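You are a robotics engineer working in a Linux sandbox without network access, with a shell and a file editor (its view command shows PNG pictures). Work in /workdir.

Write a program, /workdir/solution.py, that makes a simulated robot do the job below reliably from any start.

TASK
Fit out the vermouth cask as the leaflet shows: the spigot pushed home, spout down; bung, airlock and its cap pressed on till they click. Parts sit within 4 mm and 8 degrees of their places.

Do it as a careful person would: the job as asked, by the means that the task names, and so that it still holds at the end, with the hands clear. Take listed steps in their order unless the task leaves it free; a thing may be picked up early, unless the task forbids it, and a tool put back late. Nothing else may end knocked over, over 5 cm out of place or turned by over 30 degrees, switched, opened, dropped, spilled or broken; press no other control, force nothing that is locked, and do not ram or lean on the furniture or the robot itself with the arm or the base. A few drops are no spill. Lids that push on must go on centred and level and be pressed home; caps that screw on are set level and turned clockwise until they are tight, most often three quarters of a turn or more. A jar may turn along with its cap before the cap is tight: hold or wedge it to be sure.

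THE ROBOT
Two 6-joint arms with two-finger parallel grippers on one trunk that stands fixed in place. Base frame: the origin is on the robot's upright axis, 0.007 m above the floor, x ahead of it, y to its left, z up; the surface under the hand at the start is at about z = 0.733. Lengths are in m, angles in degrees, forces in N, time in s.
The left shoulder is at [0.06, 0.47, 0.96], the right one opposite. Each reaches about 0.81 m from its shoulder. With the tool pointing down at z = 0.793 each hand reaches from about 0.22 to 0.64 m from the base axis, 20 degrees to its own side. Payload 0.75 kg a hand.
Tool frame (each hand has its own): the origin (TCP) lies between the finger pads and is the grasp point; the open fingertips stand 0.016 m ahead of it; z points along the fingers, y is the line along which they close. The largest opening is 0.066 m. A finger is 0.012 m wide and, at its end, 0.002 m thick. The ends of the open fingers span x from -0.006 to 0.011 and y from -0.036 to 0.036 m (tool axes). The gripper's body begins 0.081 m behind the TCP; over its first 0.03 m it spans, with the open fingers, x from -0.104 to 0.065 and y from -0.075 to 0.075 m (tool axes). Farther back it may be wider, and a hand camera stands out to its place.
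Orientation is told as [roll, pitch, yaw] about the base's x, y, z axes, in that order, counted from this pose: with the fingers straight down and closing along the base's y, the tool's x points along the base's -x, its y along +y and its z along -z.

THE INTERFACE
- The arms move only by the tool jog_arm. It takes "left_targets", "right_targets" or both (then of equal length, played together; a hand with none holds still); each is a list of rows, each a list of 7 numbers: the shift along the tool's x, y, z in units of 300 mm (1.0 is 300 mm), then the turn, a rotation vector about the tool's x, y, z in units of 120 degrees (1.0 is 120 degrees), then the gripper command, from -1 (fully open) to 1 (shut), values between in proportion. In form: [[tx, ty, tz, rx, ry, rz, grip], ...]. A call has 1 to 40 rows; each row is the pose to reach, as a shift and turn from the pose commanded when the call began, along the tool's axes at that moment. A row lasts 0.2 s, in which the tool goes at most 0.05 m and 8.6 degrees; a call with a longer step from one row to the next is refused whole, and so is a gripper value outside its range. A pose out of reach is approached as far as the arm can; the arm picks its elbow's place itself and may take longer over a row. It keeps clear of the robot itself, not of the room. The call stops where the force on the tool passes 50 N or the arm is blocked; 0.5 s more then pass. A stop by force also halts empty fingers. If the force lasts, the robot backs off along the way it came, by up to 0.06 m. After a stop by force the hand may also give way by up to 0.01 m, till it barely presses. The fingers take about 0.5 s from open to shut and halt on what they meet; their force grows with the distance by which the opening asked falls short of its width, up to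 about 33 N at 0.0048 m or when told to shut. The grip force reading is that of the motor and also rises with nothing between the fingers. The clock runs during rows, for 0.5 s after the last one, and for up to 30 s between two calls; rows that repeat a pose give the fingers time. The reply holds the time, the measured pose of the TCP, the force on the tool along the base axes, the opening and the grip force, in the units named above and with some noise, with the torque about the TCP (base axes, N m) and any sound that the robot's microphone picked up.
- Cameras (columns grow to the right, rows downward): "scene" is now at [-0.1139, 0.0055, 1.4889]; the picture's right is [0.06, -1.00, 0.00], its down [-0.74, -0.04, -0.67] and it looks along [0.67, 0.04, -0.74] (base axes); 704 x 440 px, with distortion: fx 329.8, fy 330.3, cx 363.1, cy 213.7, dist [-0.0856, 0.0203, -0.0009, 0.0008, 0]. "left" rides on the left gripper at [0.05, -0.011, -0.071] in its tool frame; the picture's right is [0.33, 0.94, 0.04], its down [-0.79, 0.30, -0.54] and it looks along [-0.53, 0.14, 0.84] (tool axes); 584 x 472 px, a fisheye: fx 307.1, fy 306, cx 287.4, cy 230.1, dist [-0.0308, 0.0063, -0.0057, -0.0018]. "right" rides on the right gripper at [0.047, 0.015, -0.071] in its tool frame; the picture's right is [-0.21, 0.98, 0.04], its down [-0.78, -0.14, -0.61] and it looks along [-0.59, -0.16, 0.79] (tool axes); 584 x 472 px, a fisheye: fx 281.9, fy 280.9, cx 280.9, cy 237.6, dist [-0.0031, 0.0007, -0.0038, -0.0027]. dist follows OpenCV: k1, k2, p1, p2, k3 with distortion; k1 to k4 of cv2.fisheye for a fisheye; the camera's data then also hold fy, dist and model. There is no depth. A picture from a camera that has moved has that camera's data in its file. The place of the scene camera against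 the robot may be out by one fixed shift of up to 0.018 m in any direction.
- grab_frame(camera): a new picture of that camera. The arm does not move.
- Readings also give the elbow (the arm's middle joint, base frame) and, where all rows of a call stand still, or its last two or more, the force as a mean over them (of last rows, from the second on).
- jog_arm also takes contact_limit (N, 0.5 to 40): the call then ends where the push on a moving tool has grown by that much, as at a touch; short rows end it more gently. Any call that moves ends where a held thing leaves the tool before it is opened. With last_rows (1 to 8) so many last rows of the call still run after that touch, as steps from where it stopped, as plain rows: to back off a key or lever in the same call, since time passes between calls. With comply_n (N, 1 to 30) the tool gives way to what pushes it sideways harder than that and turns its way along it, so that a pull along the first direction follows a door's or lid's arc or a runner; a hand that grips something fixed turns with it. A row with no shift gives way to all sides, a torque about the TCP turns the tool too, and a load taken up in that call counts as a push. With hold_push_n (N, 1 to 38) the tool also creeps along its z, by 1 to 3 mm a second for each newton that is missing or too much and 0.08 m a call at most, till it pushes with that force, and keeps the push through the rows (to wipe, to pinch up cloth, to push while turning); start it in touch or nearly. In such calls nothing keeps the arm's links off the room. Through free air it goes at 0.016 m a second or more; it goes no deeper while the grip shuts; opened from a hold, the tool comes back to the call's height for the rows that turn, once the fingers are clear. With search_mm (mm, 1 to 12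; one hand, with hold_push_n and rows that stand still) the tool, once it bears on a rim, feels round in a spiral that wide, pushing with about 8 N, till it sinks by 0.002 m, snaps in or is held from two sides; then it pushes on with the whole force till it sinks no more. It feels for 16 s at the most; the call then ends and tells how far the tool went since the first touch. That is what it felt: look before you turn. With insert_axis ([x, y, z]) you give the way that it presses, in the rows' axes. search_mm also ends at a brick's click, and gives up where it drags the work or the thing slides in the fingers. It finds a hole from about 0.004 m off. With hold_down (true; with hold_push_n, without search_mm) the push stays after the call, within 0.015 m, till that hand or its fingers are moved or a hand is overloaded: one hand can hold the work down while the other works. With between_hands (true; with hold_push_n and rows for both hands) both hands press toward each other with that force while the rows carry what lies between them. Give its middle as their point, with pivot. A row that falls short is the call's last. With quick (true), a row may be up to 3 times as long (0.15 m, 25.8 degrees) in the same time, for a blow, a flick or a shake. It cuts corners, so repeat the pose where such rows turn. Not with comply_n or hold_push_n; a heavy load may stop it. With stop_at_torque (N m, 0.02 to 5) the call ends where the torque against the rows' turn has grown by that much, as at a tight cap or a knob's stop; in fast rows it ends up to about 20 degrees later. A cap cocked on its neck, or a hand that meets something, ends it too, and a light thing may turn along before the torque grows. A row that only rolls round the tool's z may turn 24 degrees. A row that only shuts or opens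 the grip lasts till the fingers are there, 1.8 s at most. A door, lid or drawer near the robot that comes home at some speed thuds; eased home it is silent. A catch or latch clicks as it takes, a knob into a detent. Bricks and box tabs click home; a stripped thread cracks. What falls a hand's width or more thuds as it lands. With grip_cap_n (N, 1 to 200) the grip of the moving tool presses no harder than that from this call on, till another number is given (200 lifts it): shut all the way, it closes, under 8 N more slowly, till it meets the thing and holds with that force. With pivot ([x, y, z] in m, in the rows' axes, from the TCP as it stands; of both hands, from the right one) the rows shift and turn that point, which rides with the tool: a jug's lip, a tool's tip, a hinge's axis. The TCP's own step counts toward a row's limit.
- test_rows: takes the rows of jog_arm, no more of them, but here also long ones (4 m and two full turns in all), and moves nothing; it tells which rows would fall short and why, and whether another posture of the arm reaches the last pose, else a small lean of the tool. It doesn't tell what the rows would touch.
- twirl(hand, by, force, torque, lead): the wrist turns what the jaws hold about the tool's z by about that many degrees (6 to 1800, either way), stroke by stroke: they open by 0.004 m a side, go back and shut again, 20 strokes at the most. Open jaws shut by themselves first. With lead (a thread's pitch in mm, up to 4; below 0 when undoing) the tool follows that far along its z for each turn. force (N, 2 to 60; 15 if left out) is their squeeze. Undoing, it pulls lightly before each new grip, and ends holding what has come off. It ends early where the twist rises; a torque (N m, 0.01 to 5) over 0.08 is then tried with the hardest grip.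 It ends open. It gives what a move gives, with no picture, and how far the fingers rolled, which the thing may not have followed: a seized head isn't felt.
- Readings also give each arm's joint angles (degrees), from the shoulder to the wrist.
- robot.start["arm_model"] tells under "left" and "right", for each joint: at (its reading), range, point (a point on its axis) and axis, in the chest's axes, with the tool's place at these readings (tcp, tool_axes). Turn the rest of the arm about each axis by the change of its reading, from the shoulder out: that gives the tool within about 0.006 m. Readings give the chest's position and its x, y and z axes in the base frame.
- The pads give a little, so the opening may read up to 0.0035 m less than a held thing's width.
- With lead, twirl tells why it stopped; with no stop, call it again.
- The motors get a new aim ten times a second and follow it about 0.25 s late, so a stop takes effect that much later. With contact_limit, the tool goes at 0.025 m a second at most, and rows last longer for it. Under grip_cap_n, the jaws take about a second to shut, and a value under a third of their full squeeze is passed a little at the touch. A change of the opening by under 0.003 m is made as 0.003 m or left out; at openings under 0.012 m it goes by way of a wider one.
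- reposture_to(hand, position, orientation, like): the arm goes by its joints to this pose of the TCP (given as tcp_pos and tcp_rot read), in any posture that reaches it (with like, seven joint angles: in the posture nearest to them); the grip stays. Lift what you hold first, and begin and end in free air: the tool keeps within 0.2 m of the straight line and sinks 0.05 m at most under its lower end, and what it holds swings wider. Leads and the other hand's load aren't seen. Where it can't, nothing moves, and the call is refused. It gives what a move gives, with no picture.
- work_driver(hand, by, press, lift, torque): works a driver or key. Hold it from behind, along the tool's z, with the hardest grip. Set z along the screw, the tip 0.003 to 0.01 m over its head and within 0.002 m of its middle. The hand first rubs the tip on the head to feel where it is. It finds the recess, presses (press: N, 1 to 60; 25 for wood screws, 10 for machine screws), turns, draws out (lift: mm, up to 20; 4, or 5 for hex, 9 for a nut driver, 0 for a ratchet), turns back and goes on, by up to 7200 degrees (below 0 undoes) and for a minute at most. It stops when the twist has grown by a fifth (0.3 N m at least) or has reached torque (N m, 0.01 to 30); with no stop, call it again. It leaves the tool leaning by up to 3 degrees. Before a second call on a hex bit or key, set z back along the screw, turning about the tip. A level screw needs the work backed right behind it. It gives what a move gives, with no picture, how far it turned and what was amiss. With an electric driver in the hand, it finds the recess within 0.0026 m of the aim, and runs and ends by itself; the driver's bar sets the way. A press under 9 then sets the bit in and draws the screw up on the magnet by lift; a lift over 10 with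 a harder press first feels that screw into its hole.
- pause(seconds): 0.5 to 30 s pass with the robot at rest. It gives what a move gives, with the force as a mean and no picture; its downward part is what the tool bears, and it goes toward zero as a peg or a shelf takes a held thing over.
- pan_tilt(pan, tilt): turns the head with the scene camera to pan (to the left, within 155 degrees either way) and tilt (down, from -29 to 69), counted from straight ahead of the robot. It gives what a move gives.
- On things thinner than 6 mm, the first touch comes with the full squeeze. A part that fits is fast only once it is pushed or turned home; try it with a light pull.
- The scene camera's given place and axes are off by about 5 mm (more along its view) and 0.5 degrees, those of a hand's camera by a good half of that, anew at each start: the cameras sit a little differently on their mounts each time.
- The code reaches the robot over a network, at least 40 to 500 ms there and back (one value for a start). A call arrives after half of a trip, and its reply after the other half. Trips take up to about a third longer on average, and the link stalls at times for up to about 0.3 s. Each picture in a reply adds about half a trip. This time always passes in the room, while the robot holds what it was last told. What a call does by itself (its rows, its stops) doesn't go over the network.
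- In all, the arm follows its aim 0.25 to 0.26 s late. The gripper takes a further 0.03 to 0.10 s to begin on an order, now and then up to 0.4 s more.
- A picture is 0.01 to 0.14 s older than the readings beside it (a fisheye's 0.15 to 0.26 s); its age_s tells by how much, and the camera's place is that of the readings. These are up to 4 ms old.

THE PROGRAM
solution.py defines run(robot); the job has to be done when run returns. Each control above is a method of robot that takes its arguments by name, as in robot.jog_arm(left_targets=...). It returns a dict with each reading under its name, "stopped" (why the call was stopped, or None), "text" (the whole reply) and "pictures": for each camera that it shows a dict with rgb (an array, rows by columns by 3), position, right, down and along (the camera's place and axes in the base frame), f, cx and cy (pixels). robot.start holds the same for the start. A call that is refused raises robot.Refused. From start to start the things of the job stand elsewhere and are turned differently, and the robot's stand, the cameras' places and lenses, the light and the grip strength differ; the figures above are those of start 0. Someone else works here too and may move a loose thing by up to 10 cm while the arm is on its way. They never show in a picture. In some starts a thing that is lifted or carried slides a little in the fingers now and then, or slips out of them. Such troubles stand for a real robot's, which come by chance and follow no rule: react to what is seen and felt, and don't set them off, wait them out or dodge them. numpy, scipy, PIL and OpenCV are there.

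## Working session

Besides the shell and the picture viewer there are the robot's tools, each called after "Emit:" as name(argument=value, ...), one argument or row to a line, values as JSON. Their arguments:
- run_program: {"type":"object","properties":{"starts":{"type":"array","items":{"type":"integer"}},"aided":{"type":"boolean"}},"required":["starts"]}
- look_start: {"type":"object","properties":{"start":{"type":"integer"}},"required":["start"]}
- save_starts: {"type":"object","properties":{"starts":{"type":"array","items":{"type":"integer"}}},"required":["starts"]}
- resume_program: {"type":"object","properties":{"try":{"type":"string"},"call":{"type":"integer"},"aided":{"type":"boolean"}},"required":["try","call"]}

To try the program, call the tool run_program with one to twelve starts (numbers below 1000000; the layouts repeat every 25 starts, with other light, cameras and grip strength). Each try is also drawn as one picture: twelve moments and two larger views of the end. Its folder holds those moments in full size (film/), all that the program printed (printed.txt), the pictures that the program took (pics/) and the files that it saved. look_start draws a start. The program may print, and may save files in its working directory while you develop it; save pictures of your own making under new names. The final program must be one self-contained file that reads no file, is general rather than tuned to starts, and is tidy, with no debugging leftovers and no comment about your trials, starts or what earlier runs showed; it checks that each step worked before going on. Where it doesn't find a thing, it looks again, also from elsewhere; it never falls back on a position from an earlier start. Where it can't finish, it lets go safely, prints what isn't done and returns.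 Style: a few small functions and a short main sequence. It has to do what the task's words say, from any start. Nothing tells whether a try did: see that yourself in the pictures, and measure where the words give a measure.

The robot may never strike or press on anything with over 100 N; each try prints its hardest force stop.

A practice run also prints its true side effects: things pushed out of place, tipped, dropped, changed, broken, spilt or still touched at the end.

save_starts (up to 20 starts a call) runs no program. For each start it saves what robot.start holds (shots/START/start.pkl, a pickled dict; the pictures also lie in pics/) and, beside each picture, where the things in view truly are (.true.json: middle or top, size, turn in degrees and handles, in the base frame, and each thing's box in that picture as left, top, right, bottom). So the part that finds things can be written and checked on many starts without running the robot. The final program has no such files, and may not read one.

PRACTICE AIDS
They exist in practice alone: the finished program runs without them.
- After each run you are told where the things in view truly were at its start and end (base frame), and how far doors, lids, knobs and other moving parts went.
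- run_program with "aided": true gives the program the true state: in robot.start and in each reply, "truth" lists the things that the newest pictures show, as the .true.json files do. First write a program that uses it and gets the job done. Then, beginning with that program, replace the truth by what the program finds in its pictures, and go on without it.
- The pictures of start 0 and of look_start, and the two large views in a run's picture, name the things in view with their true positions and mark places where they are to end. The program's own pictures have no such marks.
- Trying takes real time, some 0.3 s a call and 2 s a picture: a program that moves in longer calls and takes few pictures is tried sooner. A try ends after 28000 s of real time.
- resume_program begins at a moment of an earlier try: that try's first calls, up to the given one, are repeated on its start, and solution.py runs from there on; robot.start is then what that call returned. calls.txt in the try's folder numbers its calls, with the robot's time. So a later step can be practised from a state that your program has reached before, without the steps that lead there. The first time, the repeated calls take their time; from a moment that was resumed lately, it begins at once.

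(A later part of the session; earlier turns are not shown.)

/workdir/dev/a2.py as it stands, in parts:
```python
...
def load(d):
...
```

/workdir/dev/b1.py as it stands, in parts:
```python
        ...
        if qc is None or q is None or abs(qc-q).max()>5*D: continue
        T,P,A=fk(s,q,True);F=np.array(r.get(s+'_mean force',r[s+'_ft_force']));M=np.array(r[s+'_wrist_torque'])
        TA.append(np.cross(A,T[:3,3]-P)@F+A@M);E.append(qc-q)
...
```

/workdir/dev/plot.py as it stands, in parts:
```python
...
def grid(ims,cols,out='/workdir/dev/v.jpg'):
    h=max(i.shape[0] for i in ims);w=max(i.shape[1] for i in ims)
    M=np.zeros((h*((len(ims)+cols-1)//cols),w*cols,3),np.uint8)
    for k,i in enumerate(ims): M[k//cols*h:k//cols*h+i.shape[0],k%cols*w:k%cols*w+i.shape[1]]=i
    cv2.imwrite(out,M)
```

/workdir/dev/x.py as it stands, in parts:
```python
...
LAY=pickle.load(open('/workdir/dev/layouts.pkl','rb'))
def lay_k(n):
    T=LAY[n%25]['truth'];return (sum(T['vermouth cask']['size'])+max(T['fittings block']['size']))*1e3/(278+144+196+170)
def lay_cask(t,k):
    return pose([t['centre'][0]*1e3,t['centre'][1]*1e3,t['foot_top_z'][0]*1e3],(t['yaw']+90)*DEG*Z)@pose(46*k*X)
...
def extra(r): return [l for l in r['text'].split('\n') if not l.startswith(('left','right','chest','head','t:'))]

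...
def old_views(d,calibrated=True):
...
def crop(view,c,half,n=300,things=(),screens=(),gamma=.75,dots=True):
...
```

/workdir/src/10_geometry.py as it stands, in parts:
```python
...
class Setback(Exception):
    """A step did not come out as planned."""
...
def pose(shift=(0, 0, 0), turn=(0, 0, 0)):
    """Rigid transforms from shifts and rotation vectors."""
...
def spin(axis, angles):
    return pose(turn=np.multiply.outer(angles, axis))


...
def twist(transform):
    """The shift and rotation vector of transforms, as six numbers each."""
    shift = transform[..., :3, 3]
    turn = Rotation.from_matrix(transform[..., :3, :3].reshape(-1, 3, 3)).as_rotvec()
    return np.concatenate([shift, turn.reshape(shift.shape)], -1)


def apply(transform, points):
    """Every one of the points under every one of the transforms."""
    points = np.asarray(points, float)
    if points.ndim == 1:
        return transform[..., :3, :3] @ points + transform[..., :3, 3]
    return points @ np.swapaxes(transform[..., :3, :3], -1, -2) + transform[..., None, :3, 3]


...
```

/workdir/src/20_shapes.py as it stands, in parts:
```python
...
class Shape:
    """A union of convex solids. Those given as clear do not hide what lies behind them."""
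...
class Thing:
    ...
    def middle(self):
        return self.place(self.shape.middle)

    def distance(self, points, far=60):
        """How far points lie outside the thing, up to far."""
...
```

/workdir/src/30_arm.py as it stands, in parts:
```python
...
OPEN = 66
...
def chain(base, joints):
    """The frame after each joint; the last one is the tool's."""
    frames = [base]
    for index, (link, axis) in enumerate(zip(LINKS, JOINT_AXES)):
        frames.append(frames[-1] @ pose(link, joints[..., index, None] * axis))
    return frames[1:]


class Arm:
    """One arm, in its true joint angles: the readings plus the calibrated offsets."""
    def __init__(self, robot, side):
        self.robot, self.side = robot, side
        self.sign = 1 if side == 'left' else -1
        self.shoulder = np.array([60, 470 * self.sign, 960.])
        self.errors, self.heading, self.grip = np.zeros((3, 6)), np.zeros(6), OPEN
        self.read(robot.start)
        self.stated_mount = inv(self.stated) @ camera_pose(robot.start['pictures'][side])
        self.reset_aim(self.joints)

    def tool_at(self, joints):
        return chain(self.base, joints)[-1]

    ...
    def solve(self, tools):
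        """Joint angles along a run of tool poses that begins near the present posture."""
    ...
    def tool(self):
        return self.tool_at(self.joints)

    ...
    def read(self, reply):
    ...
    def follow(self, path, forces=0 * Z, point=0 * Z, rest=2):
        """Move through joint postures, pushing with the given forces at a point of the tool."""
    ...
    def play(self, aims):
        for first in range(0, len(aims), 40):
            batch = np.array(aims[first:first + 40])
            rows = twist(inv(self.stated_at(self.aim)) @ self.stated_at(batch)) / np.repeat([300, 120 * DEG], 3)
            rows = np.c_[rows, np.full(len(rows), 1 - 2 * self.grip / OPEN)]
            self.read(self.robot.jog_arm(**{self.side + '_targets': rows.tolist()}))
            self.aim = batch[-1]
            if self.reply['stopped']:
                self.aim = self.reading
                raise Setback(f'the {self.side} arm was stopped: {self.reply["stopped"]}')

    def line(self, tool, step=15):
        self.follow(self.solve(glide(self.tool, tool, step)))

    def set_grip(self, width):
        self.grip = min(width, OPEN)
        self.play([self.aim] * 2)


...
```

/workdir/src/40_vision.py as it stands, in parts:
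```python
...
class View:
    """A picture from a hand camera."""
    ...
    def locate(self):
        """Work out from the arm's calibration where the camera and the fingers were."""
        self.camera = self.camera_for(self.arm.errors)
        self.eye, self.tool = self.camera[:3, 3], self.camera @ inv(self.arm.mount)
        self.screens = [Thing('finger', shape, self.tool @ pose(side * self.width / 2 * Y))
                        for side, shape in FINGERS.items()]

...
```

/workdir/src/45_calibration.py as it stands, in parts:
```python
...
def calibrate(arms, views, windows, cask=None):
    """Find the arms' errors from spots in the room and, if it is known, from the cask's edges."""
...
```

View /workdir/dev/v.jpg

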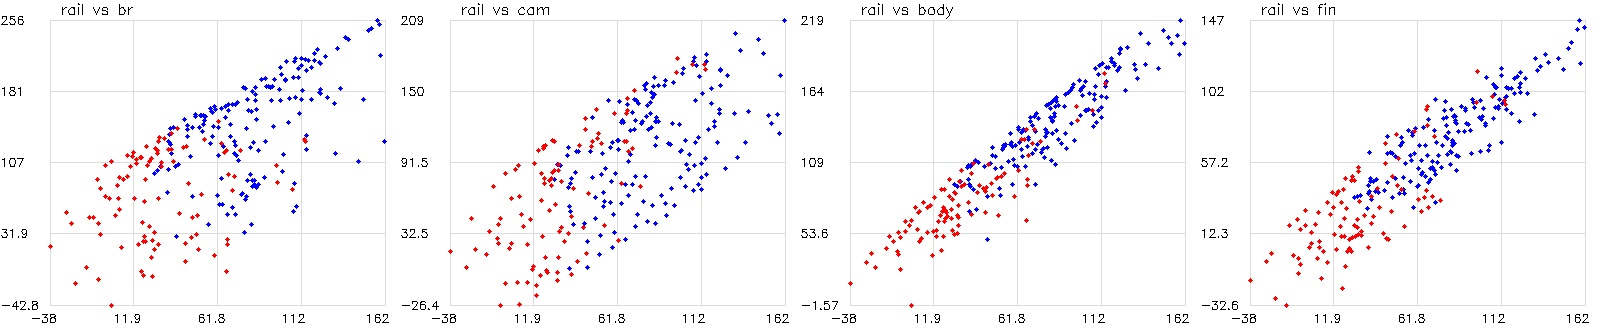

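```bash
cd /workdir; cat > src/25_parts.py <<'E'
@dataclass
class Part:
    """How a part is held, and where and how it is fitted to its host."""
    shape: Shape
    host: str
    seat: np.ndarray    # its pose in the host's frame
    depth: float        # how far it goes in, along its own -z
    force: float        # the push that takes it home
    grips: list         # (height on its axis, width there)
    symmetry: int = 24  # how many turns about its axis look alike


PARTS = {
    'cup': Part(CUP, 'cask', pose((-150, 0, 10)), 6, 0, [(18, 51)]),
    'spigot': Part(SPIGOT, 'cask', pose((-66, 0, 79.6), -90 * DEG * Y), 25, 30, [(50, 19), (58, 19)], 1),
    'handle': Part(HANDLE, 'spigot', pose((-3.1, 0, 83.4), 90 * DEG * Y), 17, 10, [(31, 8)], 2),
    'bung': Part(BUNG, 'cask', pose(183 * Z), 12, 35, [(20, 34), (22.5, 34)]),
    'airlock': Part(AIRLOCK, 'bung', pose(10.5 * Z), 15.5, 35, [(38, 38), (52, 38)]),
    'float': Part(FLOAT, 'airlock', pose(25 * Z), 41, 0, [(48, 9)]),
    'cap': Part(CAP, 'airlock', pose(59 * Z), 17, 35, [(19, 32), (22, 32)]),
}


E
cat > src/60_planning.py <<'E'
# ---------------------------------------------------------------------------- planning

FINGER_BALLS = np.concatenate([np.linspace(tip, base, 9) for tip, base in [
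    ((-.5, 1, 15.5, 1), (-17, 10, -33, 7)), ((6, 1, 15.5, 1), (21, 10, -33, 7)), ((2.5, 1, 15.5, 1), (2, 17, -35, 13))]]
    + [box((-9, 14), [16], (-45, -62), [15])])
HAND_BALLS = np.r_[box((-10, 8), range(-57, 58, 19), [-86], [22]), box((-80, -52, -24), [0], [-112], [30]),
                   box([0], [0], (-130, -165, -200), [40])]
FOREARM_BALLS = box([0], [0], range(0, 300, 45), [45])
PLATFORM = Thing('platform', Shape(box((-300, 178), (-620, 620), (0, 841))), np.eye(4))
AZIMUTHS, PITCHES = np.arange(0, 360, 15) * DEG, np.arange(-150, 151, 15) * DEG
BACK_OFF, LIFT, PLAY = 45, 35, 16


def balls(arm, joints, width):
    """Centres and radii of balls that cover the hand and the forearm."""
    frames, finger = chain(arm.base, joints), FINGER_BALLS + [0, width / 2, 0, 0]
    hand = np.r_[finger, finger * [1, -1, 1, 1], HAND_BALLS, [[*apply(arm.mount, -7 * Z), 18]]]
    return (np.concatenate([apply(frames[5], hand[:, :3]), apply(frames[2], FOREARM_BALLS[:, :3])], -2),
            np.r_[hand[:, 3], FOREARM_BALLS[:, 3]])


def clearance(arm, joints, width, things, load=None):
    """For each posture, the least gap between the things and the arm with its load."""
    centres, radii = balls(arm, joints, min(width, OPEN))
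    if load is not None:
        centres = np.concatenate([centres, apply(arm.tool_at(joints), load)], -2)
        radii = np.r_[radii, np.zeros(len(load))]
    return np.min([(thing.distance(centres, 70) - radii).min(-1) for thing in things], axis=0)


def rate(arm, tools, widths, things):
    """Cost and postures of short runs of tool poses (stations x runs), with a width per station."""
    options = arm.postures(np.array(tools))
    margins = np.minimum(options - JOINT_RANGE[0], JOINT_RANGE[1] - options)
    strain = np.exp(-np.abs(margins) / (8 * DEG)).sum(3) + 2 * np.exp(-(options[..., 4] / (14 * DEG)) ** 2)
    swing = np.ptp(options, axis=1).max(2)
    costs = np.where((margins > 0).all((1, 3)) & (swing < 1), strain.max(1) + swing ** 2, np.inf)
    postures = np.where((costs[0] <= costs[1])[:, None], *options)
    costs = costs.min(0)
    for joints, width in zip(postures, widths):
        fine = np.isfinite(costs)
        if fine.any():
            gaps = clearance(arm, joints[fine], width, things)
            costs[fine] += np.where(gaps > .5, 3 / (np.abs(gaps) + .5), np.inf)
    return costs, postures


def route(arm, goal, things, load):
    """A clear way through joint space: straight if it can be, else bowed as little as needed."""
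    start, share = arm.joints, np.linspace(0, 1, int(np.abs(goal - arm.joints).max() / (5 * DEG)) + 5)[:, None]
    bows = np.random.default_rng(0).normal([0, -1, -.5, 0, 0, 0], [.5, .6, 1, 1, 1, 1], (150, 6))
    ends = clearance(arm, np.array([start, goal]), arm.width, things, load)
    for bow in bows * np.linspace(0, 1, len(bows))[:, None] ** .5 * 30 * DEG:
        path = start + (goal - start) * (1 - np.cos(np.pi * share)) / 2 + bow * np.sin(np.pi * share)
        places = arm.tool_at(path)[:, :3, 3]
        needed = np.minimum(18, (ends - 3 + .1 * norm(places[:, None] - places[[0, -1]], axis=2)).min(1))
        inside = (path > JOINT_RANGE[0] - 2 * DEG).all() and (path < JOINT_RANGE[1] + 2 * DEG).all()
        if inside and (clearance(arm, path, arm.width, things, load) > needed).all():
            return path[1:]
    raise Setback(f'no clear way for the {arm.side} arm')


def grasps(thing, height, width):
    """Tool poses in a part's frame that pinch it across its axis, and what speaks against each."""
    turns = (spin(Z, AZIMUTHS)[:, None] @ spin(Y, PITCHES)).reshape(-1, 4, 4)
    tools = pose(height * thing.scale * Z) @ turns @ FINGERS_DOWN @ pose((-2.7, 0, -10))
    finger = FINGER_BALLS + [0, width * thing.scale / 2, 0, 0]
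    hand = np.r_[finger, finger * [1, -1, 1, 1], HAND_BALLS]
    gaps = (thing.distance(apply(thing.pose @ tools, hand[:, :3])) - hand[:, 3]).min(1)
    return tools, np.where(gaps > -1, 0, np.inf)


def rate_handling(arm, place, way, tools, width, things):
    """Cost and postures of each grasp on a part at a place which the part leaves or nears along way."""
    held = place @ tools
    costs, postures = rate(arm, [held, held, held @ pose(-BACK_OFF * Z), pose(way) @ held],
                           [width, width + PLAY, width + PLAY, width], things)
    return costs + np.arccos(np.clip(-held[:, 2, 2], -1, 1)) ** 2, postures


E
cat > dev/c3.py <<'E'
from x import *
import re,collections
O=pickle.load(open('runs/013_start113/t.pkl','rb'));R=old_views('runs/011_start113',False)[8].arm
for a,r in [o for o in O if 'at its end' in o[1]['text']][:6]: print(a[-1]/DEG,a[7]/DEG,r['text'][28:40],r['text'].split('(',1)[1][:90])
O=[o for o in O if 'at its end' not in o[1]['text']]
Q=np.array([a[-1] for a,r in O]);ok=np.array([' 22 ' not in r['text'] for a,r in O])
for x0 in(170,175,180,185,190):
    print(x0,[(z0,int((ok&(c<0)).sum()),int((~ok&(c>0)).sum())) for z0 in(833,841,849,857) for c in[clearance(R,Q,49.5,[Thing('p',Shape(box((-300,x0),(-620,620),(0,z0))),np.eye(4))])]])
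E
python3 dev/c3.py
```

```text
[  44.9   14.1  127.1  -12.9   57.1 -136.5] [  34.6   13.6  103.2  -14.    79.  -151. ]  row 8, 9, 1 row 8: joint 6 at its end (1 is at the shoulder); short by 0.002 m and 37.0 degrees; anoth
[  50.2   33.8  108.2   -3.2   70.9 -158.1] [  40.8   31.7   87.    -8.    93.4 -167.6]  row 7, 8, 9 row 7: joint 6 at its end (1 is at the shoulder); short by 0.003 m and 49.0 degrees; anoth
[  71.6   39.    95.7  -17.2   52.2 -129.6] [  60.4   34.4   81.2  -15.5   68.1 -145.9]  row 7, 8, 9 row 7: joint 6 at its end (1 is at the shoulder); short by 0.006 m and 61.0 degrees; no cl
[-13.5   3.  153.1  73.4  50.6 113.7] [ -8.9  -1.  127.6  57.4  60.7 147.7]  row 8, 9, 1 row 8: joint 6 at its end (1 is at the shoulder); short by 0.005 m and 35.0 degrees; anoth
[  47.7   42.4   90.    21.2   82.8 -157.3] [  39.8   45.    62.6   17.3  108.4 -155.6]  row 8, 9, 1 row 8: joint 6 at its end (1 is at the shoulder); short by 0.002 m and 31.0 degrees; anoth
[  53.3   17.1  136.2  -34.4   23.6 -126.9] [  40.    10.2  117.5  -16.2   43.7 -160.5]  row 7, 8, 9 row 7: joint 6 at its end (1 is at the shoulder); short by 0.003 m and 43.0 degrees; anoth
170 [(833, 7, 8), (841, 9, 7), (849, 13, 7), (857, 13, 7)]
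175 [(833, 8, 3), (841, 11, 2), (849, 16, 1), (857, 16, 1)]
180 [(833, 15, 1), (841, 21, 0), (849, 25, 0), (857, 26, 0)]
185 [(833, 22, 0), (841, 28, 0), (849, 32, 0), (857, 33, 0)]
190 [(833, 30, 0), (841, 37, 0), (849, 38, 0), (857, 42, 0)]
```

```bash
cd /workdir
sed -i 's/(0, 841)/(0, 838)/' src/60_planning.py; sed -i 's/len(aims), 40)/len(aims), 21)/; s/first:first + 40/first:first + 21/' src/30_arm.py
cat >> dev/x.py <<'E'
NAMES={'vermouth cask':'cask','wooden spigot':'spigot','spigot handle':'handle','copper drip cup':'cup','airlock float':'float','bored bung':'bung','airlock body':'airlock','airlock cap':'cap','fittings block':'block','tap rest':'rest','leaflet':'leaflet'}
def shape_of(n): return globals()[n.upper()]
def lay_world(n):
    E,k,P=pickle.load(open('/workdir/dev/truths.pkl','rb'))[n%25];T={m:Thing(m,shape_of(m),p,k) for m,p in P.items() if m!='leaflet'}
    a,b,c=np.array(LAY[n%25]['truth']['leaflet']['size'])*1e3
    T['leaflet']=Thing('leaflet',Shape(np.r_[box((-a/2,a/2),(-b/2,b/2),(0,8)),box((-a/2,a/2),(b/2-45,b/2),[c])]),P['leaflet'])
    T['table']=Thing('table',Shape(box((0,1e3),(-1e3,1e3),(-50,0))),pose(T['cask'].pose[2,3]*Z));T['platform']=PLATFORM
    return E,T
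def lay_views(n):
    V=old_views(LAY[n]['dir']);E,T=lay_world(n);V[0].arm.errors,V[8].arm.errors=E
    for v in V:v.locate()
    return V,T
E
cat > dev/truths.py <<'E'
from x import *
out={}
for n,L in sorted(LAY.items()):
    V=old_views(L['dir'],False)[:16];arms=[V[0].arm,V[8].arm];k=lay_k(n);calibrate(arms,V,np.geomspace(.08,.004,12))
    C0=lay_cask(L['truth']['vermouth cask'],k);c=Thing('cask',CASK,C0,1);fit(c,V,[],(10,10,10,0,0,5,.05));calibrate(arms,V,np.geomspace(.006,.003,6),c);s=fit(c,V,[],(1,1,1,0,0,1),passes=FINE)
    k=c.scale;off=c.pose[:3,3]-C0[:3,3];P={'cask':c.pose};msg='%d k=%.3f %.3f %s %.2f'%(n,k,lay_k(n),off,s)
    for tn,tr in L['truth'].items():
        m=NAMES[tn];ce=np.array(tr['centre'])*1e3+off
        if m=='leaflet': P[m]=pose([*ce[:2],c.pose[2,3]],tr['yaw']*DEG*Z)
        if m in P: continue
        S=shape_of(m);best=(-1,None);lie=tr['tilt']>45
        if m=='block': R=[spin(Z,a*DEG)@spin(X,90*DEG*(45<tr['tilt']<135)) for a in(0,90)]
        elif m=='spigot': R=[spin(Z,a*DEG)@spin(Y,90*DEG)@spin(Z,r*DEG) for a in(0,180) for r in(90,-90)]
        elif m=='airlock': R=[spin(Z,a*DEG)@spin(Y,90*DEG) for a in(0,180)]
        elif m in('handle','rest'): R=[spin(Z,a*DEG) for a in(0,90)]
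        else: R=[np.eye(4)]
        for r in R:
            t=Thing(m,S,pose(ce,tr['yaw']*DEG*Z)@r@pose(-k*S.middle),k);w=8*(m=='spigot');s=fit(t,V,[c],(3,3,2,w,w,3),pose(ce),passes=[(0,4),(0,2)])
            if s>best[0]: best=(s,t)
        P[m]=best[1].pose;msg+=' %s%.2f'%(m[:3],best[0])+('(%d)'%tr['tilt'] if tr['tilt']%90 or m=='rest' and tr['tilt'] else '')
    print(msg,flush=True);out[n]=([a.errors for a in arms],k,P)
pickle.dump(out,open('dev/truths.pkl','wb'))
E
time python3 dev/truths.py
```

```text
0 k=0.953 0.953 [7.1 2.9 2.8] 0.81 spi0.54 han0.72 cup0.81 flo0.65 bun0.79 air0.45 cap0.76 blo0.77 res0.39
1 k=0.939 0.939 [ 0.1 -3.   1.9] 0.83 spi0.15(71) han0.73 cup0.77 flo0.76 bun0.84 air0.46 cap0.77 blo0.72 res0.39Traceback (most recent call last):
  File "/workdir/dev/truths.py", line 4, in <module>
    V=old_views(L['dir'],False)[:16];arms=[V[0].arm,V[8].arm];k=lay_k(n);calibrate(arms,V,np.geomspace(.08,.004,12))
                                                                ~~~~~^^^
  File "/workdir/dev/x.py", line 7, in lay_k
    T=LAY[n%25]['truth'];return (sum(T['vermouth cask']['size'])+max(T['fittings block']['size']))*1e3/(278+144+196+170)
                                                                     ~^^^^^^^^^^^^^^^^^^
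KeyError: 'fittings block'

real	0m8.249s
user	0m12.238s
sys	0m0.904s
```

```bash
cd /workdir; sed -i "s/(sum(T\['vermouth cask'\]\['size'\])+max(T\['fittings block'\]\['size'\]))\*1e3\/(278+144+196+170)/sum(T['vermouth cask']['size'])*1e3\/(278+144+196)/" dev/x.py; sed -i '2i import os;os.environ["OPENBLAS_NUM_THREADS"]="1"' dev/x.py; python3 -c "
import pickle;print(pickle.load(open('dev/layouts.pkl','rb'))[2]['truth'].keys())"; time python3 dev/truths.py
```

```text
dict_keys(['vermouth cask', 'wooden spigot', 'spigot handle', 'copper drip cup', 'airlock float', 'bored bung', 'airlock body', 'airlock cap', 'tap rest', 'bread tray'])
0 k=0.953 0.953 [7.1 2.9 2.7] 0.81 spi0.54 han0.72 cup0.81 flo0.65 bun0.79 air0.45 cap0.76 blo0.77 res0.39
1 k=0.939 0.939 [ 0.2 -3.   1.9] 0.83 spi0.15(71) han0.73 cup0.77 flo0.76 bun0.84 air0.46 cap0.77 blo0.73 res0.39Traceback (most recent call last):
  File "/workdir/dev/truths.py", line 8, in <module>
    m=NAMES[tn];ce=np.array(tr['centre'])*1e3+off
      ~~~~~^^^^
KeyError: 'bread tray'

real	0m12.532s
user	0m13.426s
sys	0m1.274s
```

```bash
cd /workdir; python3 - <<'E'
import pickle,json,glob
L=pickle.load(open('dev/layouts.pkl','rb'))
N={'vermouth cask','wooden spigot','spigot handle','copper drip cup','airlock float','bored bung','airlock body','airlock cap','fittings block','tap rest','leaflet'}
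for n,l in L.items():
    ex=set(l['truth'])-N
    if ex or N-set(l['truth']): print(n,[(e,l['truth'][e]['centre'],l['truth'][e]['size']) for e in ex],N-set(l['truth']))
    for e in ex: del l['truth'][e]
L[2]['truth']['fittings block']=dict(centre=[.415,-.143,.75],yaw=-93,tilt=0,size=[.17,.08,.022])
L[2]['truth']['leaflet']=dict(centre=[.645,.235,.87],yaw=-100,tilt=0,size=[.42,.19,.26])
pickle.dump(L,open('dev/layouts.pkl','wb'))
E
time python3 dev/truths.py
```

```text
20 [('bread tray', [0.661, -0.682, 0.75], [0.232, 0.306, 0.03])] set()
8 [('bread tray', [0.729, -0.572, 0.751], [0.244, 0.321, 0.032])] set()
2 [('bread tray', [0.617, -0.647, 0.754], [0.228, 0.3, 0.03])] {'fittings block', 'leaflet'}
3 [('bread tray', [0.636, -0.636, 0.75], [0.257, 0.34, 0.034])] set()
4 [('bread tray', [0.746, -0.622, 0.757], [0.264, 0.348, 0.035])] set()
5 [('bread tray', [0.792, -0.594, 0.767], [0.256, 0.337, 0.034])] set()
6 [('bread tray', [0.724, -0.591, 0.748], [0.24, 0.317, 0.031])] set()
7 [('bread tray', [0.575, -0.656, 0.747], [0.253, 0.334, 0.033])] set()
9 [('bread tray', [0.592, -0.696, 0.752], [0.235, 0.31, 0.031])] set()
10 [('bread tray', [0.577, -0.734, 0.759], [0.263, 0.347, 0.034])] set()
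15 [('bread tray', [0.834, -0.479, 0.755], [0.236, 0.311, 0.031])] set()
21 [('bread tray', [0.769, -0.576, 0.759], [0.257, 0.34, 0.034])] set()
22 [('bread tray', [0.71, -0.642, 0.761], [0.227, 0.3, 0.03])] set()
0 k=0.953 0.953 [7.1 2.9 2.7] 0.81 spi0.54 han0.72 cup0.81 flo0.65 bun0.79 air0.45 cap0.76 blo0.77 res0.39
1 k=0.939 0.939 [ 0.2 -3.   1.9] 0.83 spi0.15(71) han0.73 cup0.77 flo0.76 bun0.84 air0.46 cap0.77 blo0.73 res0.39
2 k=0.974 0.974 [ 3.2 -1.1  2. ] 0.81 spi0.57 han0.68 cup0.80 flo0.64 bun0.79 air0.39 cap0.77 res0.39 blo0.80
3 k=0.959 0.960 [ 4.4 -2.8  2.2] 0.80 spi0.57 han0.69 cup0.75 flo0.75 bun0.79 air0.40 cap0.72 blo0.82 res0.34
4 k=0.947 0.950 [5.6 0.4 2.3] 0.77 spi0.46 han0.65 cup0.82 flo0.70 bun0.78 air0.42 cap0.72 res0.38 blo0.80
5 k=0.947 0.945 [ 7.9 14.2  4. ] 0.61 spi0.42 han0.14 cup0.36 flo0.31 bun0.10 air0.11 cap0.14 res0.30 blo0.21
6 k=1.052 1.053 [-3.3  1.4 -1.1] 0.74 spi0.59 han0.55 cup0.69 flo0.63 bun0.66 air0.19(98) cap0.71 blo0.58 res0.40
7 k=1.058 1.058 [-1.6  0.5  1.9] 0.81 spi0.60 han0.75 cup0.77 flo0.79 bun0.83 air0.49 cap0.81 blo0.84 res0.37
8 k=1.073 1.073 [-0.2  2.2  1.9] 0.82 spi0.64 han0.68 cup0.78 flo0.79 bun0.80 air0.44 cap0.77 blo0.85 res0.42
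9 k=1.007 1.008 [ 2.7 -2.   2.2] 0.81 spi0.20(30) han0.69 cup0.78 flo0.72 bun0.80 air0.44 cap0.77 blo0.80 res0.37
10 k=1.007 1.006 [-5.2  5.1  0.2] 0.77 spi0.47 han0.71 cup0.81 flo0.73 bun0.80 air0.42 cap0.80 blo0.87 res0.30
11 k=0.983 0.982 [-2.3 -2.8 -0.7] 0.82 spi0.55 han0.72 cup0.79 flo0.62 bun0.78 cap0.79 res0.42 air0.35 blo0.73
12 k=1.012 1.011 [-0.7  3.2  1.1] 0.81 spi0.51 han0.70 cup0.81 flo0.70 bun0.80 air0.43 cap0.73 blo0.84 res0.35
13 k=1.040 1.037 [ 4.8 -5.3  1.9] 0.83 spi0.58 han0.71 cup0.84 flo0.72 bun0.84 air0.37 cap0.78 res0.41 blo0.78
14 k=0.952 0.953 [7.4 2.1 1.4] 0.82 spi0.52 han0.67 cup0.87 flo0.64 bun0.76 air0.45 cap0.72 blo0.75 res0.42
15 k=0.951 0.953 [ 2.6 -1.8  0.8] 0.81 spi0.54 han0.69 cup0.81 flo0.69 bun0.76 air0.43 cap0.72 blo0.82 res0.41
17 k=1.073 1.076 [-1.1 -0.5  1.4] 0.81 spi0.60 han0.72 cup0.83 flo0.75 bun0.82 air0.43 cap0.77 res0.43 blo0.83
18 k=1.012 1.011 [0.7 2.6 3.3] 0.80 spi0.53 han0.71 cup0.79 flo0.80 bun0.81 air0.44 cap0.73 blo0.79 res0.42
19 k=0.992 0.994 [-0.6  0.3  2. ] 0.80 spi0.52 han0.75 cup0.81 flo0.78 bun0.83 air0.50 cap0.78 res0.41 blo0.81
20 k=1.049 1.050 [-7.  -0.2  0.9] 0.81 spi0.58 han0.70 cup0.80 flo0.76 bun0.84 air0.44 cap0.76 res0.42 blo0.83
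21 k=1.008 1.008 [-6.5 -3.3  3. ] 0.79 spi0.56 han0.51 cup0.81 flo0.49 bun0.68 air0.37 cap0.70 blo0.53 res0.38
22 k=1.013 1.015 [ 1.6 -2.3  2.8] 0.81 spi0.15(70) han0.75 cup0.83 flo0.69 bun0.79 air0.46 cap0.79 blo0.79 res0.36
23 k=0.956 0.956 [ 0.6 -0.2  2. ] 0.81 spi0.46 han0.72 cup0.85 flo0.68 bun0.80 air0.42 cap0.79 blo0.77 res0.36
24 k=0.944 0.945 [ 3.6 -5.6  0.2] 0.80 spi0.53 han0.73 cup0.81 flo0.70 bun0.67 air0.47 cap0.74 blo0.68 res0.36
real	1m38.309s
user	1m46.762s
sys	0m9.718s
```

```bash
cd /workdir; cat > src/25_parts.py <<'E'
@dataclass
class Part:
    """How a part is held, and where and how it is fitted to its host."""
    shape: Shape
    host: str
    seat: np.ndarray    # its pose in the host's frame
    depth: float        # how far it goes in, along its own -z
    force: float        # the push that takes it home
    width: float        # its thickness where it is held
    heights: list       # where along its axis it may be held
    symmetry: int = 24  # how many turns about its axis look alike


PARTS = {
    'cup': Part(CUP, 'cask', pose((-150, 0, 10)), 6, 0, 51, [18]),
    'spigot': Part(SPIGOT, 'cask', pose((-66, 0, 79.6), -90 * DEG * Y), 25, 30, 19, [50, 58], 1),
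    'handle': Part(HANDLE, 'spigot', pose((-3.1, 0, 83.4), 90 * DEG * Y), 17, 10, 7.2, [31], 2),
    'bung': Part(BUNG, 'cask', pose(183 * Z), 12, 35, 34, [20, 22.5]),
    'airlock': Part(AIRLOCK, 'bung', pose(10.5 * Z), 15.5, 35, 38, [38, 52]),
    'float': Part(FLOAT, 'airlock', pose(25 * Z), 41, 0, 9, [49]),
    'cap': Part(CAP, 'airlock', pose(59 * Z), 17, 35, 32, [19, 22]),
}


E
python3 - <<'E'
s=open('/workdir/src/60_planning.py').read()
s=s[:s.index("def grasps(")]+'''def grasps(thing):
    """Tool poses in a part's frame that pinch it across its axis, and what speaks against each."""
    part = PARTS[thing.name]
    tools = np.array([pose(height * thing.scale * Z, azimuth * Z) @ spin(Y, PITCHES)
                      for azimuth, height in product(AZIMUTHS, part.heights)]).reshape(-1, 4, 4)
    tools = tools @ FINGERS_DOWN @ pose(-PINCH)
    finger = FINGER_BALLS + [0, part.width * thing.scale / 2, 0, 0]
    hand = np.r_[finger, finger * [1, -1, 1, 1], HAND_BALLS]
    gaps = (thing.distance(apply(thing.pose @ tools, hand[:, :3])) - hand[:, 3]).min(1)
    return tools, np.where(gaps > -.5, 0, np.inf)


@dataclass
class Stop:
    """The best way for one arm to hold a part at one place, for each grasp that differs."""
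    place: np.ndarray
    costs: np.ndarray
    tools: np.ndarray
    backed_off: np.ndarray
    lifted: np.ndarray


def rate_stop(arm, thing, family, place, way, things):
    """Rate the grasps on a part at a place which it leaves or nears along way."""
    part, (tools, costs) = PARTS[thing.name], family
    held, width = place @ tools, part.width * thing.scale
    tilt = np.arccos(np.clip(-held[:, 2, 2], -1, 1))
    costs = np.where(tilt < 95 * DEG, costs, np.inf) + tilt ** 2 + np.maximum(0, -held[:, 2, 0])
    fine, postures = np.isfinite(costs), np.zeros((4, len(tools), 6))
    stations = [held[fine], held[fine], held[fine] @ pose(-BACK_OFF * Z), pose(way) @ held[fine]]
    extra, postures[:, fine] = rate(arm, stations, [width + PLAY, width, width + PLAY, width], things)
    costs[fine] += extra
    count = len(tools) // part.symmetry
    best = costs.reshape(-1, count).argmin(0) * count + np.arange(count)
    return Stop(place, costs[best], tools[best], *postures[2:, best])


'''
s=s.replace("BACK_OFF, LIFT, PLAY = 45, 35, 16\n","BACK_OFF, LIFT, PLAY = 45, 35, 16\nPINCH = np.array([2.7, 0, 10.5])\n")
open('/workdir/src/60_planning.py','w').write(s)
E
cat > dev/c4.py <<'E'
from x import *
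for n in sorted(LAY):
    if n==5: continue
    V,T=lay_views(n);arms=[V[0].arm,V[8].arm];msg='%2d'%n;t0=time.time()
    for name,part in PARTS.items():
        t=T.pop(name);k=t.scale;seat=T[part.host].pose@pose(part.seat[:3,3]*(k-1))@part.seat;fam=grasps(t);msg+=' |'+name[:3]
        for arm in arms:
            a=rate_stop(arm,t,fam,t.pose,LIFT*Z,list(T.values()));b=rate_stop(arm,t,fam,seat,seat[:3,2]*(part.depth+15),list(T.values()));c=a.costs+b.costs
            if np.isfinite(c.min()): msg+=' %s%3.0f/%2d'%(arm.side[0],c.min(),np.arccos(-(seat@b.tools[c.argmin()])[2,2]*.99999)/DEG)
            else: msg+=' %s  %s%s  '%(arm.side[0],'-p'[int(np.isfinite(a.costs.min()))],'-g'[int(np.isfinite(b.costs.min()))])
        t.pose=seat;T[name]=t
    print(msg,'%.0fs'%(time.time()-t0))
E
python3 dev/c4.py
```

```text
 0 |cup l  3/15 r  -g   |spi l  pg   r  -g   |han l  2/15 r  -g   |bun l  -g   r  3/30 |air l  pg   r  3/60 |flo l  -g   r  7/45 |cap l  -g   r  2/30 1s
 1 |cup l  -g   r  3/15 |spi l  pg   r  -g   |han l  2/ 0 r  -g   |bun l  3/15 r  3/15 |air l  -g   r  4/89 |flo l  -g   r  7/30 |cap l  3/30 r  -g   1s
 2 |cup l  p-   r  p-   |spi l  6/75 r  -g   |han l  -g   r  2/15 |bun l  3/15 r  4/45 |air l  -g   r  3/60 |flo l  -g   r  7/45 |cap l  2/15 r  -g   1s
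 3 |cup l  3/15 r  --   |spi l  6/75 r  -g   |han l  2/ 0 r  9/60 |bun l  -g   r  pg   |air l  pg   r  -g   |flo l  5/15 r  p-   |cap l  4/45 r  pg   1s
 4 |cup l  p-   r  p-   |spi l  pg   r  -g   |han l  -g   r  -g   |bun l  -g   r  4/45 |air l  -g   r  4/90 |flo l  4/ 0 r  7/45 |cap l  2/30 r  -g   1s
 6 |cup l  6/ 0 r  p-   |spi l  pg   r  -g   |han l  -g   r  2/15 |bun l  -g   r  6/45 |air l  -g   r  3/45 |flo l  -g   r  6/45 |cap l  2/15 r  -g   1s
 7 |cup l  5/ 0 r  --   |spi l  pg   r  -g   |han l  -g   r  3/15 |bun l  -g   r  3/30 |air l  -g   r  4/60 |flo l  -g   r  5/45 |cap l  3/30 r  3/45 1s
 8 |cup l  2/15 r  -g   |spi l  7/75 r  -g   |han l  3/15 r  4/45 |bun l  -g   r  pg   |air l  -g   r  pg   |flo l  3/ 0 r  p-   |cap l  -g   r  pg   1s
 9 |cup l  2/15 r  -g   |spi l  pg   r  -g   |han l  -g   r  3/45 |bun l  2/15 r  pg   |air l  5/90 r  5/89 |flo l  4/15 r  8/60 |cap l  -g   r  pg   1s
10 |cup l  2/15 r  -g   |spi l  pg   r  -g   |han l  -g   r  2/30 |bun l  3/30 r  pg   |air l  -g   r  5/89 |flo l  6/45 r  7/60 |cap l  -g   r  pg   1s
11 |cup l  2/15 r  -g   |spi l  pg   r  -g   |han l  -g   r  2/15 |bun l  -g   r  4/45 |air l  -g   r  -g   |flo l  5/15 r  7/60 |cap l  -g   r 10/60 1s
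12 |cup l  3/15 r  -g   |spi l  pg   r  -g   |han l  -g   r  2/ 0 |bun l  -g   r  3/30 |air l  -g   r  4/75 |flo l 12/60 r  5/45 |cap l  -g   r  3/45 1s
13 |cup l  2/15 r  -g   |spi l  9/75 r  -g   |han l  -g   r  4/45 |bun l  3/15 r  pg   |air l  pg   r  4/75 |flo l  -g   r  --   |cap l  2/15 r  pg   1s
14 |cup l  2/15 r  --   |spi l  pg   r  --   |han l  -g   r  p-   |bun l  -g   r  3/30 |air l  pg   r  5/75 |flo l  -g   r  7/45 |cap l  -g   r  2/15 1s
15 |cup l  2/15 r  -g   |spi l  pg   r  -g   |han l  3/15 r  -g   |bun l  -g   r  pg   |air l  4/75 r  5/90 |flo l  -g   r  p-   |cap l  3/30 r  pg   1s
17 |cup l  2/15 r  -g   |spi l  pg   r  -g   |han l  -g   r  2/ 0 |bun l  -g   r  4/45 |air l  5/90 r  5/89 |flo l  -g   r  5/45 |cap l  -g   r  4/45 1s
18 |cup l  2/15 r  6/30 |spi l  pg   r  -g   |han l  -g   r  2/ 0 |bun l  -g   r  3/30 |air l  -g   r  3/60 |flo l  -g   r  5/30 |cap l  -g   r  2/30 1s
19 |cup l  7/ 0 r  --   |spi l  pg   r  -g   |han l  -g   r  3/15 |bun l  6/45 r  3/15 |air l  -g   r  4/89 |flo l  -g   r  5/30 |cap l  -g   r  2/30 1s
20 |cup l  -g   r  p-   |spi l  5/75 r  -g   |han l  -g   r  2/15 |bun l  -g   r  3/30 |air l  5/90 r  4/75 |flo l  6/30 r  5/45 |cap l  2/15 r  -g   1s
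21 |cup l  4/15 r  --   |spi l  pg   r  -g   |han l  -g   r  3/30 |bun l  2/15 r  pg   |air l  pg   r  3/60 |flo l  7/45 r  7/60 |cap l  -g   r  -g   1s
22 |cup l  5/30 r  3/30 |spi l  pg   r  -g   |han l  -g   r  4/30 |bun l  -g   r  pg   |air l  pg   r  4/75 |flo l  5/30 r  p-   |cap l  2/30 r  -g   1s
23 |cup l  -g   r  3/30 |spi l  pg   r  -g   |han l  -g   r  2/15 |bun l  6/45 r  4/45 |air l  -g   r  -g   |flo l  -g   r  7/60 |cap l  2/30 r  5/45 1s
24 |cup l  3/15 r  -g   |spi l  pg   r  -g   |han l  -g   r  2/15 |bun l  -g   r  pg   |air l  -g   r  3/60 |flo l  7/30 r  7/45 |cap l  -g   r  3/45 1s
```

```bash
cd /workdir; python3 - <<'E'
s=open('/workdir/src/60_planning.py').read()
s=s.replace("np.arange(-150, 151, 15)","np.arange(-130, 131, 10)").replace("box((-80, -52, -24), [0], [-112], [30])","box((-85, -58, -30), (-8, 8), [-112], [23])").replace("-7 * Z), 18]","-7 * Z), 16]")
open('/workdir/src/60_planning.py','w').write(s)
s=open('/workdir/src/30_arm.py').read()
s=s.replace('''    def set_grip(''','''    def settle(self, tool, within=1):
        """Go straight to a pose, and correct until the readings agree with it."""
        self.line(tool, 10)
        for _ in range(5):
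            if norm(twist(inv(tool) @ self.tool) * np.repeat([1, 40], 3)) < within:
                break
            self.line(tool)

    def set_grip(''')
open('/workdir/src/30_arm.py','w').write(s)
E
cat > dev/e.py <<'E'
# experiment helpers (true poses)
from x import *
class B:
    def __init__(s,robot,n,done=()):
        s.robot=robot
        for side in('left','right'): robot.start['pictures'].update(robot.grab_frame(camera=side)['pictures'])
        s.arms=[Arm(robot,side) for side in('left','right')];E,s.T=lay_world(n);s.k=s.T['cask'].scale;s.views=[];s.ims=[]
        for a,e in zip(s.arms,E): a.errors=e
        for m in done: s.T[m].pose=s.seat(m)
    def seat(s,name): p=PARTS[name];return s.T[p.host].pose@pose(p.seat[:3,3]*(s.k-1))@p.seat
    def others(s,name=''): return [t for m,t in s.T.items() if m!=name]
    def look(s,arm):
        r=s.robot.grab_frame(camera=arm.side);return View(arm,r['pictures'][arm.side])
    def show(s,v,name,half=60,also=()):
        s.ims.append(crop(v,s.T[name].middle,half,330,[s.T[m] for m in(name,*also)],s.others()));grid(s.ims,min(4,len(s.ims)))
    def pick(s,arm,name):
        t=s.T[name];p=PARTS[name];seat=s.seat(name);fam=grasps(t)
        a=rate_stop(arm,t,fam,t.pose,LIFT*Z,s.others(name));b=rate_stop(arm,t,fam,seat,seat[:3,2]*(p.depth+15),s.others(name));i=(a.costs+b.costs).argmin();print('cost',a.costs[i],b.costs[i],a.backed_off[i]/DEG,b.lifted[i]/DEG)
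        arm.set_grip(OPEN);arm.follow(route(arm,a.backed_off[i],s.others(),None),rest=3);v=s.look(arm);m=t.middle;print('fit',fit(t,[v],s.others(),(5,5,1.5,0,0,5),pose(m)),t.middle-m);s.show(v,name)
        arm.set_grip(p.width*s.k+PLAY);arm.settle(t.pose@a.tools[i]);arm.set_grip(0);G=inv(arm.tool)@t.pose;print('w',arm.width)
        arm.line(pose(LIFT*Z)@arm.tool);v=s.look(arm);t.pose=P=v.tool@G;print('held',fit(t,[v],[],(2,1,2,1,3,1),v.tool@pose(PINCH)),twist(inv(P)@t.pose)/np.repeat([1,DEG],3));s.show(v,name);G=inv(v.tool)@t.pose
        arm.follow(route(arm,b.lifted[i],s.others(name),apply(G,t.shape.corners[::3]*s.k)),rest=3);v=s.look(arm);t.pose=P=v.tool@G
        print('held',fit(t,[v],[],(1,1,1,1,2,1),v.tool@pose(PINCH),FINE),twist(inv(P)@t.pose)/np.repeat([1,DEG],3));G=inv(v.tool)@t.pose
        c=s.T['cask'];P=c.pose;print('cask',fit(c,[v],s.others(),(3,3,2,.2,.2,1)),twist(inv(P)@c.pose)/np.repeat([1,DEG],3))
        for m in list(PARTS)[:list(PARTS).index(name)]:
            if c.distance(s.T[m].middle[None],200)[0]<100 and s.T[m].pose[2,3]>c.pose[2,3]+6: s.T[m].pose=s.seat(m)
        s.show(v,name,100,['cask'])
        return s.seat(name)@b.tools[i]@inv(a.tools[i]),G
    def report(s,arm,seat,G,name,tag=''):
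        tr={NAMES.get(t['name']):t for t in arm.reply['truth']};f=lambda m:(np.array(tr[m]['centre'])*1e3,tr[m]['yaw'],tr[m]['tilt']) if m in tr else ()
        print(tag,twist(inv(seat)@arm.tool@G)/np.repeat([1,DEG],3),'F',np.array(arm.reply.get(arm.side+'_mean force',[0,0,0]))@seat[:3,:3],*f(name),*f('cask')[:2],*extra(arm.reply))
E
cat > solution.py <<'E'
import sys;sys.path.insert(0,'/workdir/dev')
from e import *
def run(robot):
    b=B(robot,113);L,R=b.arms;seat,G=b.pick(L,'spigot');at=lambda h:seat@pose(h*Z)@inv(G)
    L.settle(at(31),.7);b.report(L,seat,G,'spigot');b.show(b.look(L),'spigot',60,['cask'])
    for h in(25,20,15,10,5,2,0):
        L.line(at(h),2);b.report(L,seat,G,'spigot',h)
    q=L.solve([at(0)])[0]
    for F in(3,6,9,12):
        L.follow([q],-F*seat[:3,2],G[:3,3]);b.report(L,seat,G,'spigot',F)
    v=b.look(L);b.T['spigot'].pose=v.tool@G;b.show(v,'spigot',60,['cask'])
E
```

```text
(no output)
```

Emit:
resume_program(
  try="011_start113",
  call=35,
  aided=true,
)

```text
start 113: the program crashed; ended at 65 s after 5 calls; force stops 0; side effects: none; picture: runs/014_start113/film.png
truly, at the start (base frame, m): vermouth cask middle [0.426, 0.184, 0.838], turned -95.0 degrees; wooden spigot middle [0.492, 0.355, 0.75], turned 78.0 degrees; spigot handle middle [0.559, -0.174, 0.757], turned 12.0 degrees; copper drip cup middle [0.25, 0.43, 0.75], turned -131.0 degrees; airlock float middle [0.614, 0.116, 0.763], turned -139.0 degrees; bored bung middle [0.441, 0.012, 0.75], turned -49.0 degrees; airlock body middle [0.452, -0.067, 0.756], turned 125.0 degrees; airlock cap middle [0.33, 0.02, 0.75], turned 37.0 degrees; fittings block middle [0.559, -0.051, 0.748], turned -78.0 degrees; tap rest middle [0.444, 0.432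, 0.758], turned -85.0 degrees; leaflet middle [0.675, 0.387, 0.862], turned -77.0 degrees
truly, at the end (base frame, m): vermouth cask middle [0.426, 0.184, 0.838], turned -95.0 degrees; wooden spigot middle [0.492, 0.355, 0.75], turned 78.0 degrees; spigot handle middle [0.559, -0.174, 0.757], turned 12.0 degrees; copper drip cup middle [0.25, 0.43, 0.75], turned -131.0 degrees; airlock float middle [0.614, 0.116, 0.763], turned -139.0 degrees; bored bung middle [0.441, 0.012, 0.75], turned -49.0 degrees; airlock body middle [0.452, -0.067, 0.756], turned 125.0 degrees; airlock cap middle [0.33, 0.02, 0.75], turned 37.0 degrees; tap rest middle [0.444, 0.432, 0.758], turned -85.0 degrees
cost inf inf [0. 0. 0. 0. 0. 0.] [0. 0. 0. 0. 0. 0.]
Traceback (most recent call last):
  File "solution.py", line 4, in run
    b=B(robot,113);L,R=b.arms;seat,G=b.pick(L,'spigot');at=lambda h:seat@pose(h*Z)@inv(G)
                                     ~~~~~~^^^^^^^^^^^^
  File "/workdir/dev/e.py", line 19, in pick
    arm.set_grip(OPEN);arm.follow(route(arm,a.backed_off[i],s.others(),None),rest=3);v=s.look(arm);m=t.middle;print('fit',fit(t,[v],s.others(),(5,5,1.5,0,0,5),pose(m)),t.middle-m);s.show(v,name)
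                                  ~~~~~^^^^^^^^^^^^^^^^^^^^^^^^^^^^^^^^^^^^^
  File "/workdir/src/60_planning.py", line 61, in route
    raise Setback(f'no clear way for the {arm.side} arm')
x.Setback: no clear way for the left arm
```

View /workdir/dev/v.jpg

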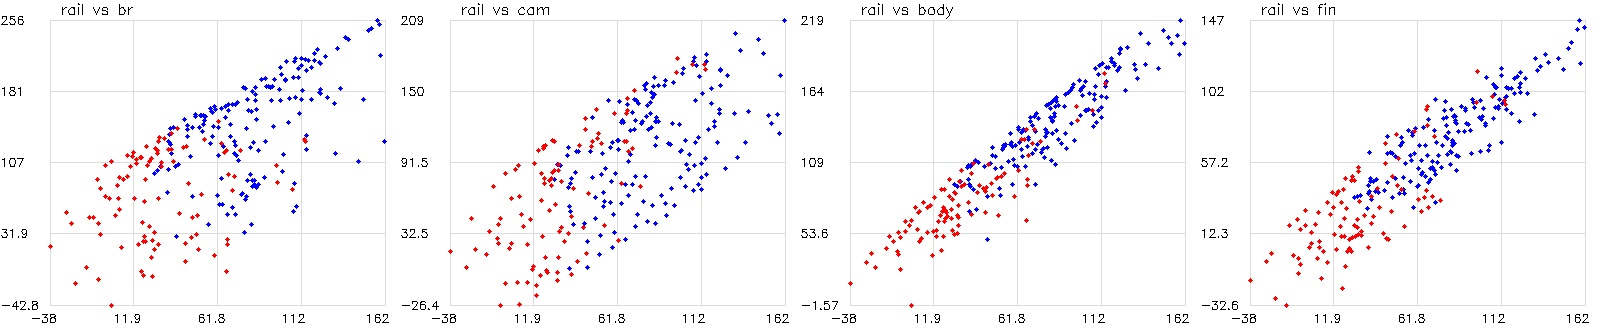

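```bash
cd /workdir; cat > solution.py <<'E'
import sys;sys.path.insert(0,'/workdir/dev')
from e import *
def run(robot):
    b=B(robot,113);L,R=b.arms;PARTS['spigot'].seat=PARTS['spigot'].seat@spin(Z,np.sign(b.T['spigot'].pose[2,1])*-60*DEG)
    seat,G=b.pick(L,'spigot');at=lambda h:seat@pose(h*Z)@inv(G)
    L.settle(at(31),.7);b.report(L,seat,G,'spigot');v=b.look(L);b.T['spigot'].pose=v.tool@G;b.show(v,'spigot',60,['cask'])
    for h in(25,20,15,10,5,2,0):
        L.line(at(h),2);b.report(L,seat,G,'spigot',h)
    q=L.solve([at(0)])[0]
    for F in(3,6,9,12):
        L.follow([q],-F*seat[:3,2],G[:3,3]);b.report(L,seat,G,'spigot',F)
    v=b.look(L);b.T['spigot'].pose=v.tool@G;b.show(v,'spigot',60,['cask'])
E
```

```text
(no output)
```

Emit:
resume_program(
  try="011_start113",
  call=35,
  aided=true,
)

```text
start 113: the program ran to its end; ended at 104 s after 33 calls; force stops 0; side effects: vc tap is still touched; picture: runs/015_start113/film.png
truly, at the start (base frame, m): vermouth cask middle [0.426, 0.184, 0.838], turned -95.0 degrees; wooden spigot middle [0.492, 0.355, 0.75], turned 78.0 degrees; spigot handle middle [0.559, -0.174, 0.757], turned 12.0 degrees; copper drip cup middle [0.25, 0.43, 0.75], turned -131.0 degrees; airlock float middle [0.614, 0.116, 0.763], turned -139.0 degrees; bored bung middle [0.441, 0.012, 0.75], turned -49.0 degrees; airlock body middle [0.452, -0.067, 0.756], turned 125.0 degrees; airlock cap middle [0.33, 0.02, 0.75], turned 37.0 degrees; fittings block middle [0.559, -0.051, 0.748], turned -78.0 degrees; tap rest middle [0.444, 0.432, 0.758], turned -85.0 degrees; leaflet middle [0.675, 0.387, 0.862], turned -77.0 degrees
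truly, at the end (base frame, m): vermouth cask middle [0.442, 0.193, 0.838], turned -97.0 degrees; wooden spigot middle [0.371, 0.194, 0.815], turned -97.0 degrees; spigot handle middle [0.559, -0.174, 0.757], turned 12.0 degrees; copper drip cup middle [0.25, 0.43, 0.75], turned -131.0 degrees; airlock float middle [0.614, 0.116, 0.763], turned -139.0 degrees; bored bung middle [0.441, 0.012, 0.75], turned -49.0 degrees; airlock body middle [0.452, -0.067, 0.756], turned 125.0 degrees; airlock cap middle [0.33, 0.02, 0.75], turned 37.0 degrees; tap rest middle [0.443, 0.433, 0.758], turned -86.0 degrees; fittings block middle [0.559, -0.051, 0.748], turned -78.0 degrees; leaflet middle [0.675, 0.387, 0.862], turned -77.0 degrees
cost 1.696720631117154 1.9248912978826547 [ -20.2   33.2   93.4   10.5   55.7 -103.2] [-60.4  30.9  98.4  26.5  72.3 -64.9]
fit 0.8135714527701129 [-0.1  0.2  0.3]
w 18.2
held 0.7318389073565416 [ 0.   0.   0.5  0.3 -0.1 -0.1]
held 0.7779979479085898 [ 0.2 -0.1  0.1 -0.1 -0.1  0. ]
cask 0.6293493413527361 [ 0.9  0.8 -0.1 -0.   0.  -0.1]
 [-0.3  0.1 30.8  0.2  0.2 -0.1] F [-12.2   1.4  -6.5] [325. 186. 815.] -95.0 61 [426. 184. 838.] -95.0
25 [-0.4  0.1 24.7 -0.2 -0.1  0.1] F [10.8  3.7  9.1] [331. 185. 815.] -96.0 61 [426. 184. 838.] -95.0
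20 [-0.  -0.1 19.5 -0.1  0.2  0.1] F [10.9  4.3  9.3] [336. 185. 815.] -96.0 61 [426. 184. 838.] -95.0
15 [-0.2  0.  15.6 -0.1  0.3 -0.1] F [11.3  4.1  9.7] [340. 185. 815.] -96.0 61 [426. 184. 838.] -95.0
10 [-0.2  0.6 10.1 -0.2  0.2 -0.1] F [11.5  3.5 10.1] [345. 185. 815.] -96.0 61 [426. 184. 838.] -95.0
5 [-0.   0.1  4.  -0.2  0.1 -0.2] F [12.   3.  10.4] [351. 184. 815.] -96.0 61 [426. 184. 838.] -95.0
2 [-0.  -0.   2.1 -0.1  0.2 -0.2] F [11.3  3.6 10. ] [353. 184. 815.] -96.0 61 [426. 184. 838.] -95.0
0 [ 0.1  0.3  1.4  0.4 -0.1 -0.2] F [11.8  3.1 12.3] [354. 184. 815.] -95.0 61 [426. 184. 838.] -95.0
3 [-0.2  0.6  1.2  0.4 -0.3  0. ] F [-4.9 -8.3  4.8] [354. 183. 815.] -95.0 61 [426. 184. 838.] -95.0
6 [ 0.5  0.9 -2.5  0.4 -0.2  0.8] F [-14.2  -6.9   2.9] [358. 184. 815.] -95.0 62 [429. 184. 838.] -95.0
9 [ 5.9  3.6 -9.1  0.3 -0.9  0.9] F [-9.  -3.9  4. ] [365. 189. 815.] -96.0 62 [437. 189. 838.] -96.0
12 [ 11.1   6.4 -14.3   0.4  -1.3   0.8] F [-1.4 -1.2  9.6] [371. 194. 815.] -97.0 61 [442. 193. 838.] -97.0
```

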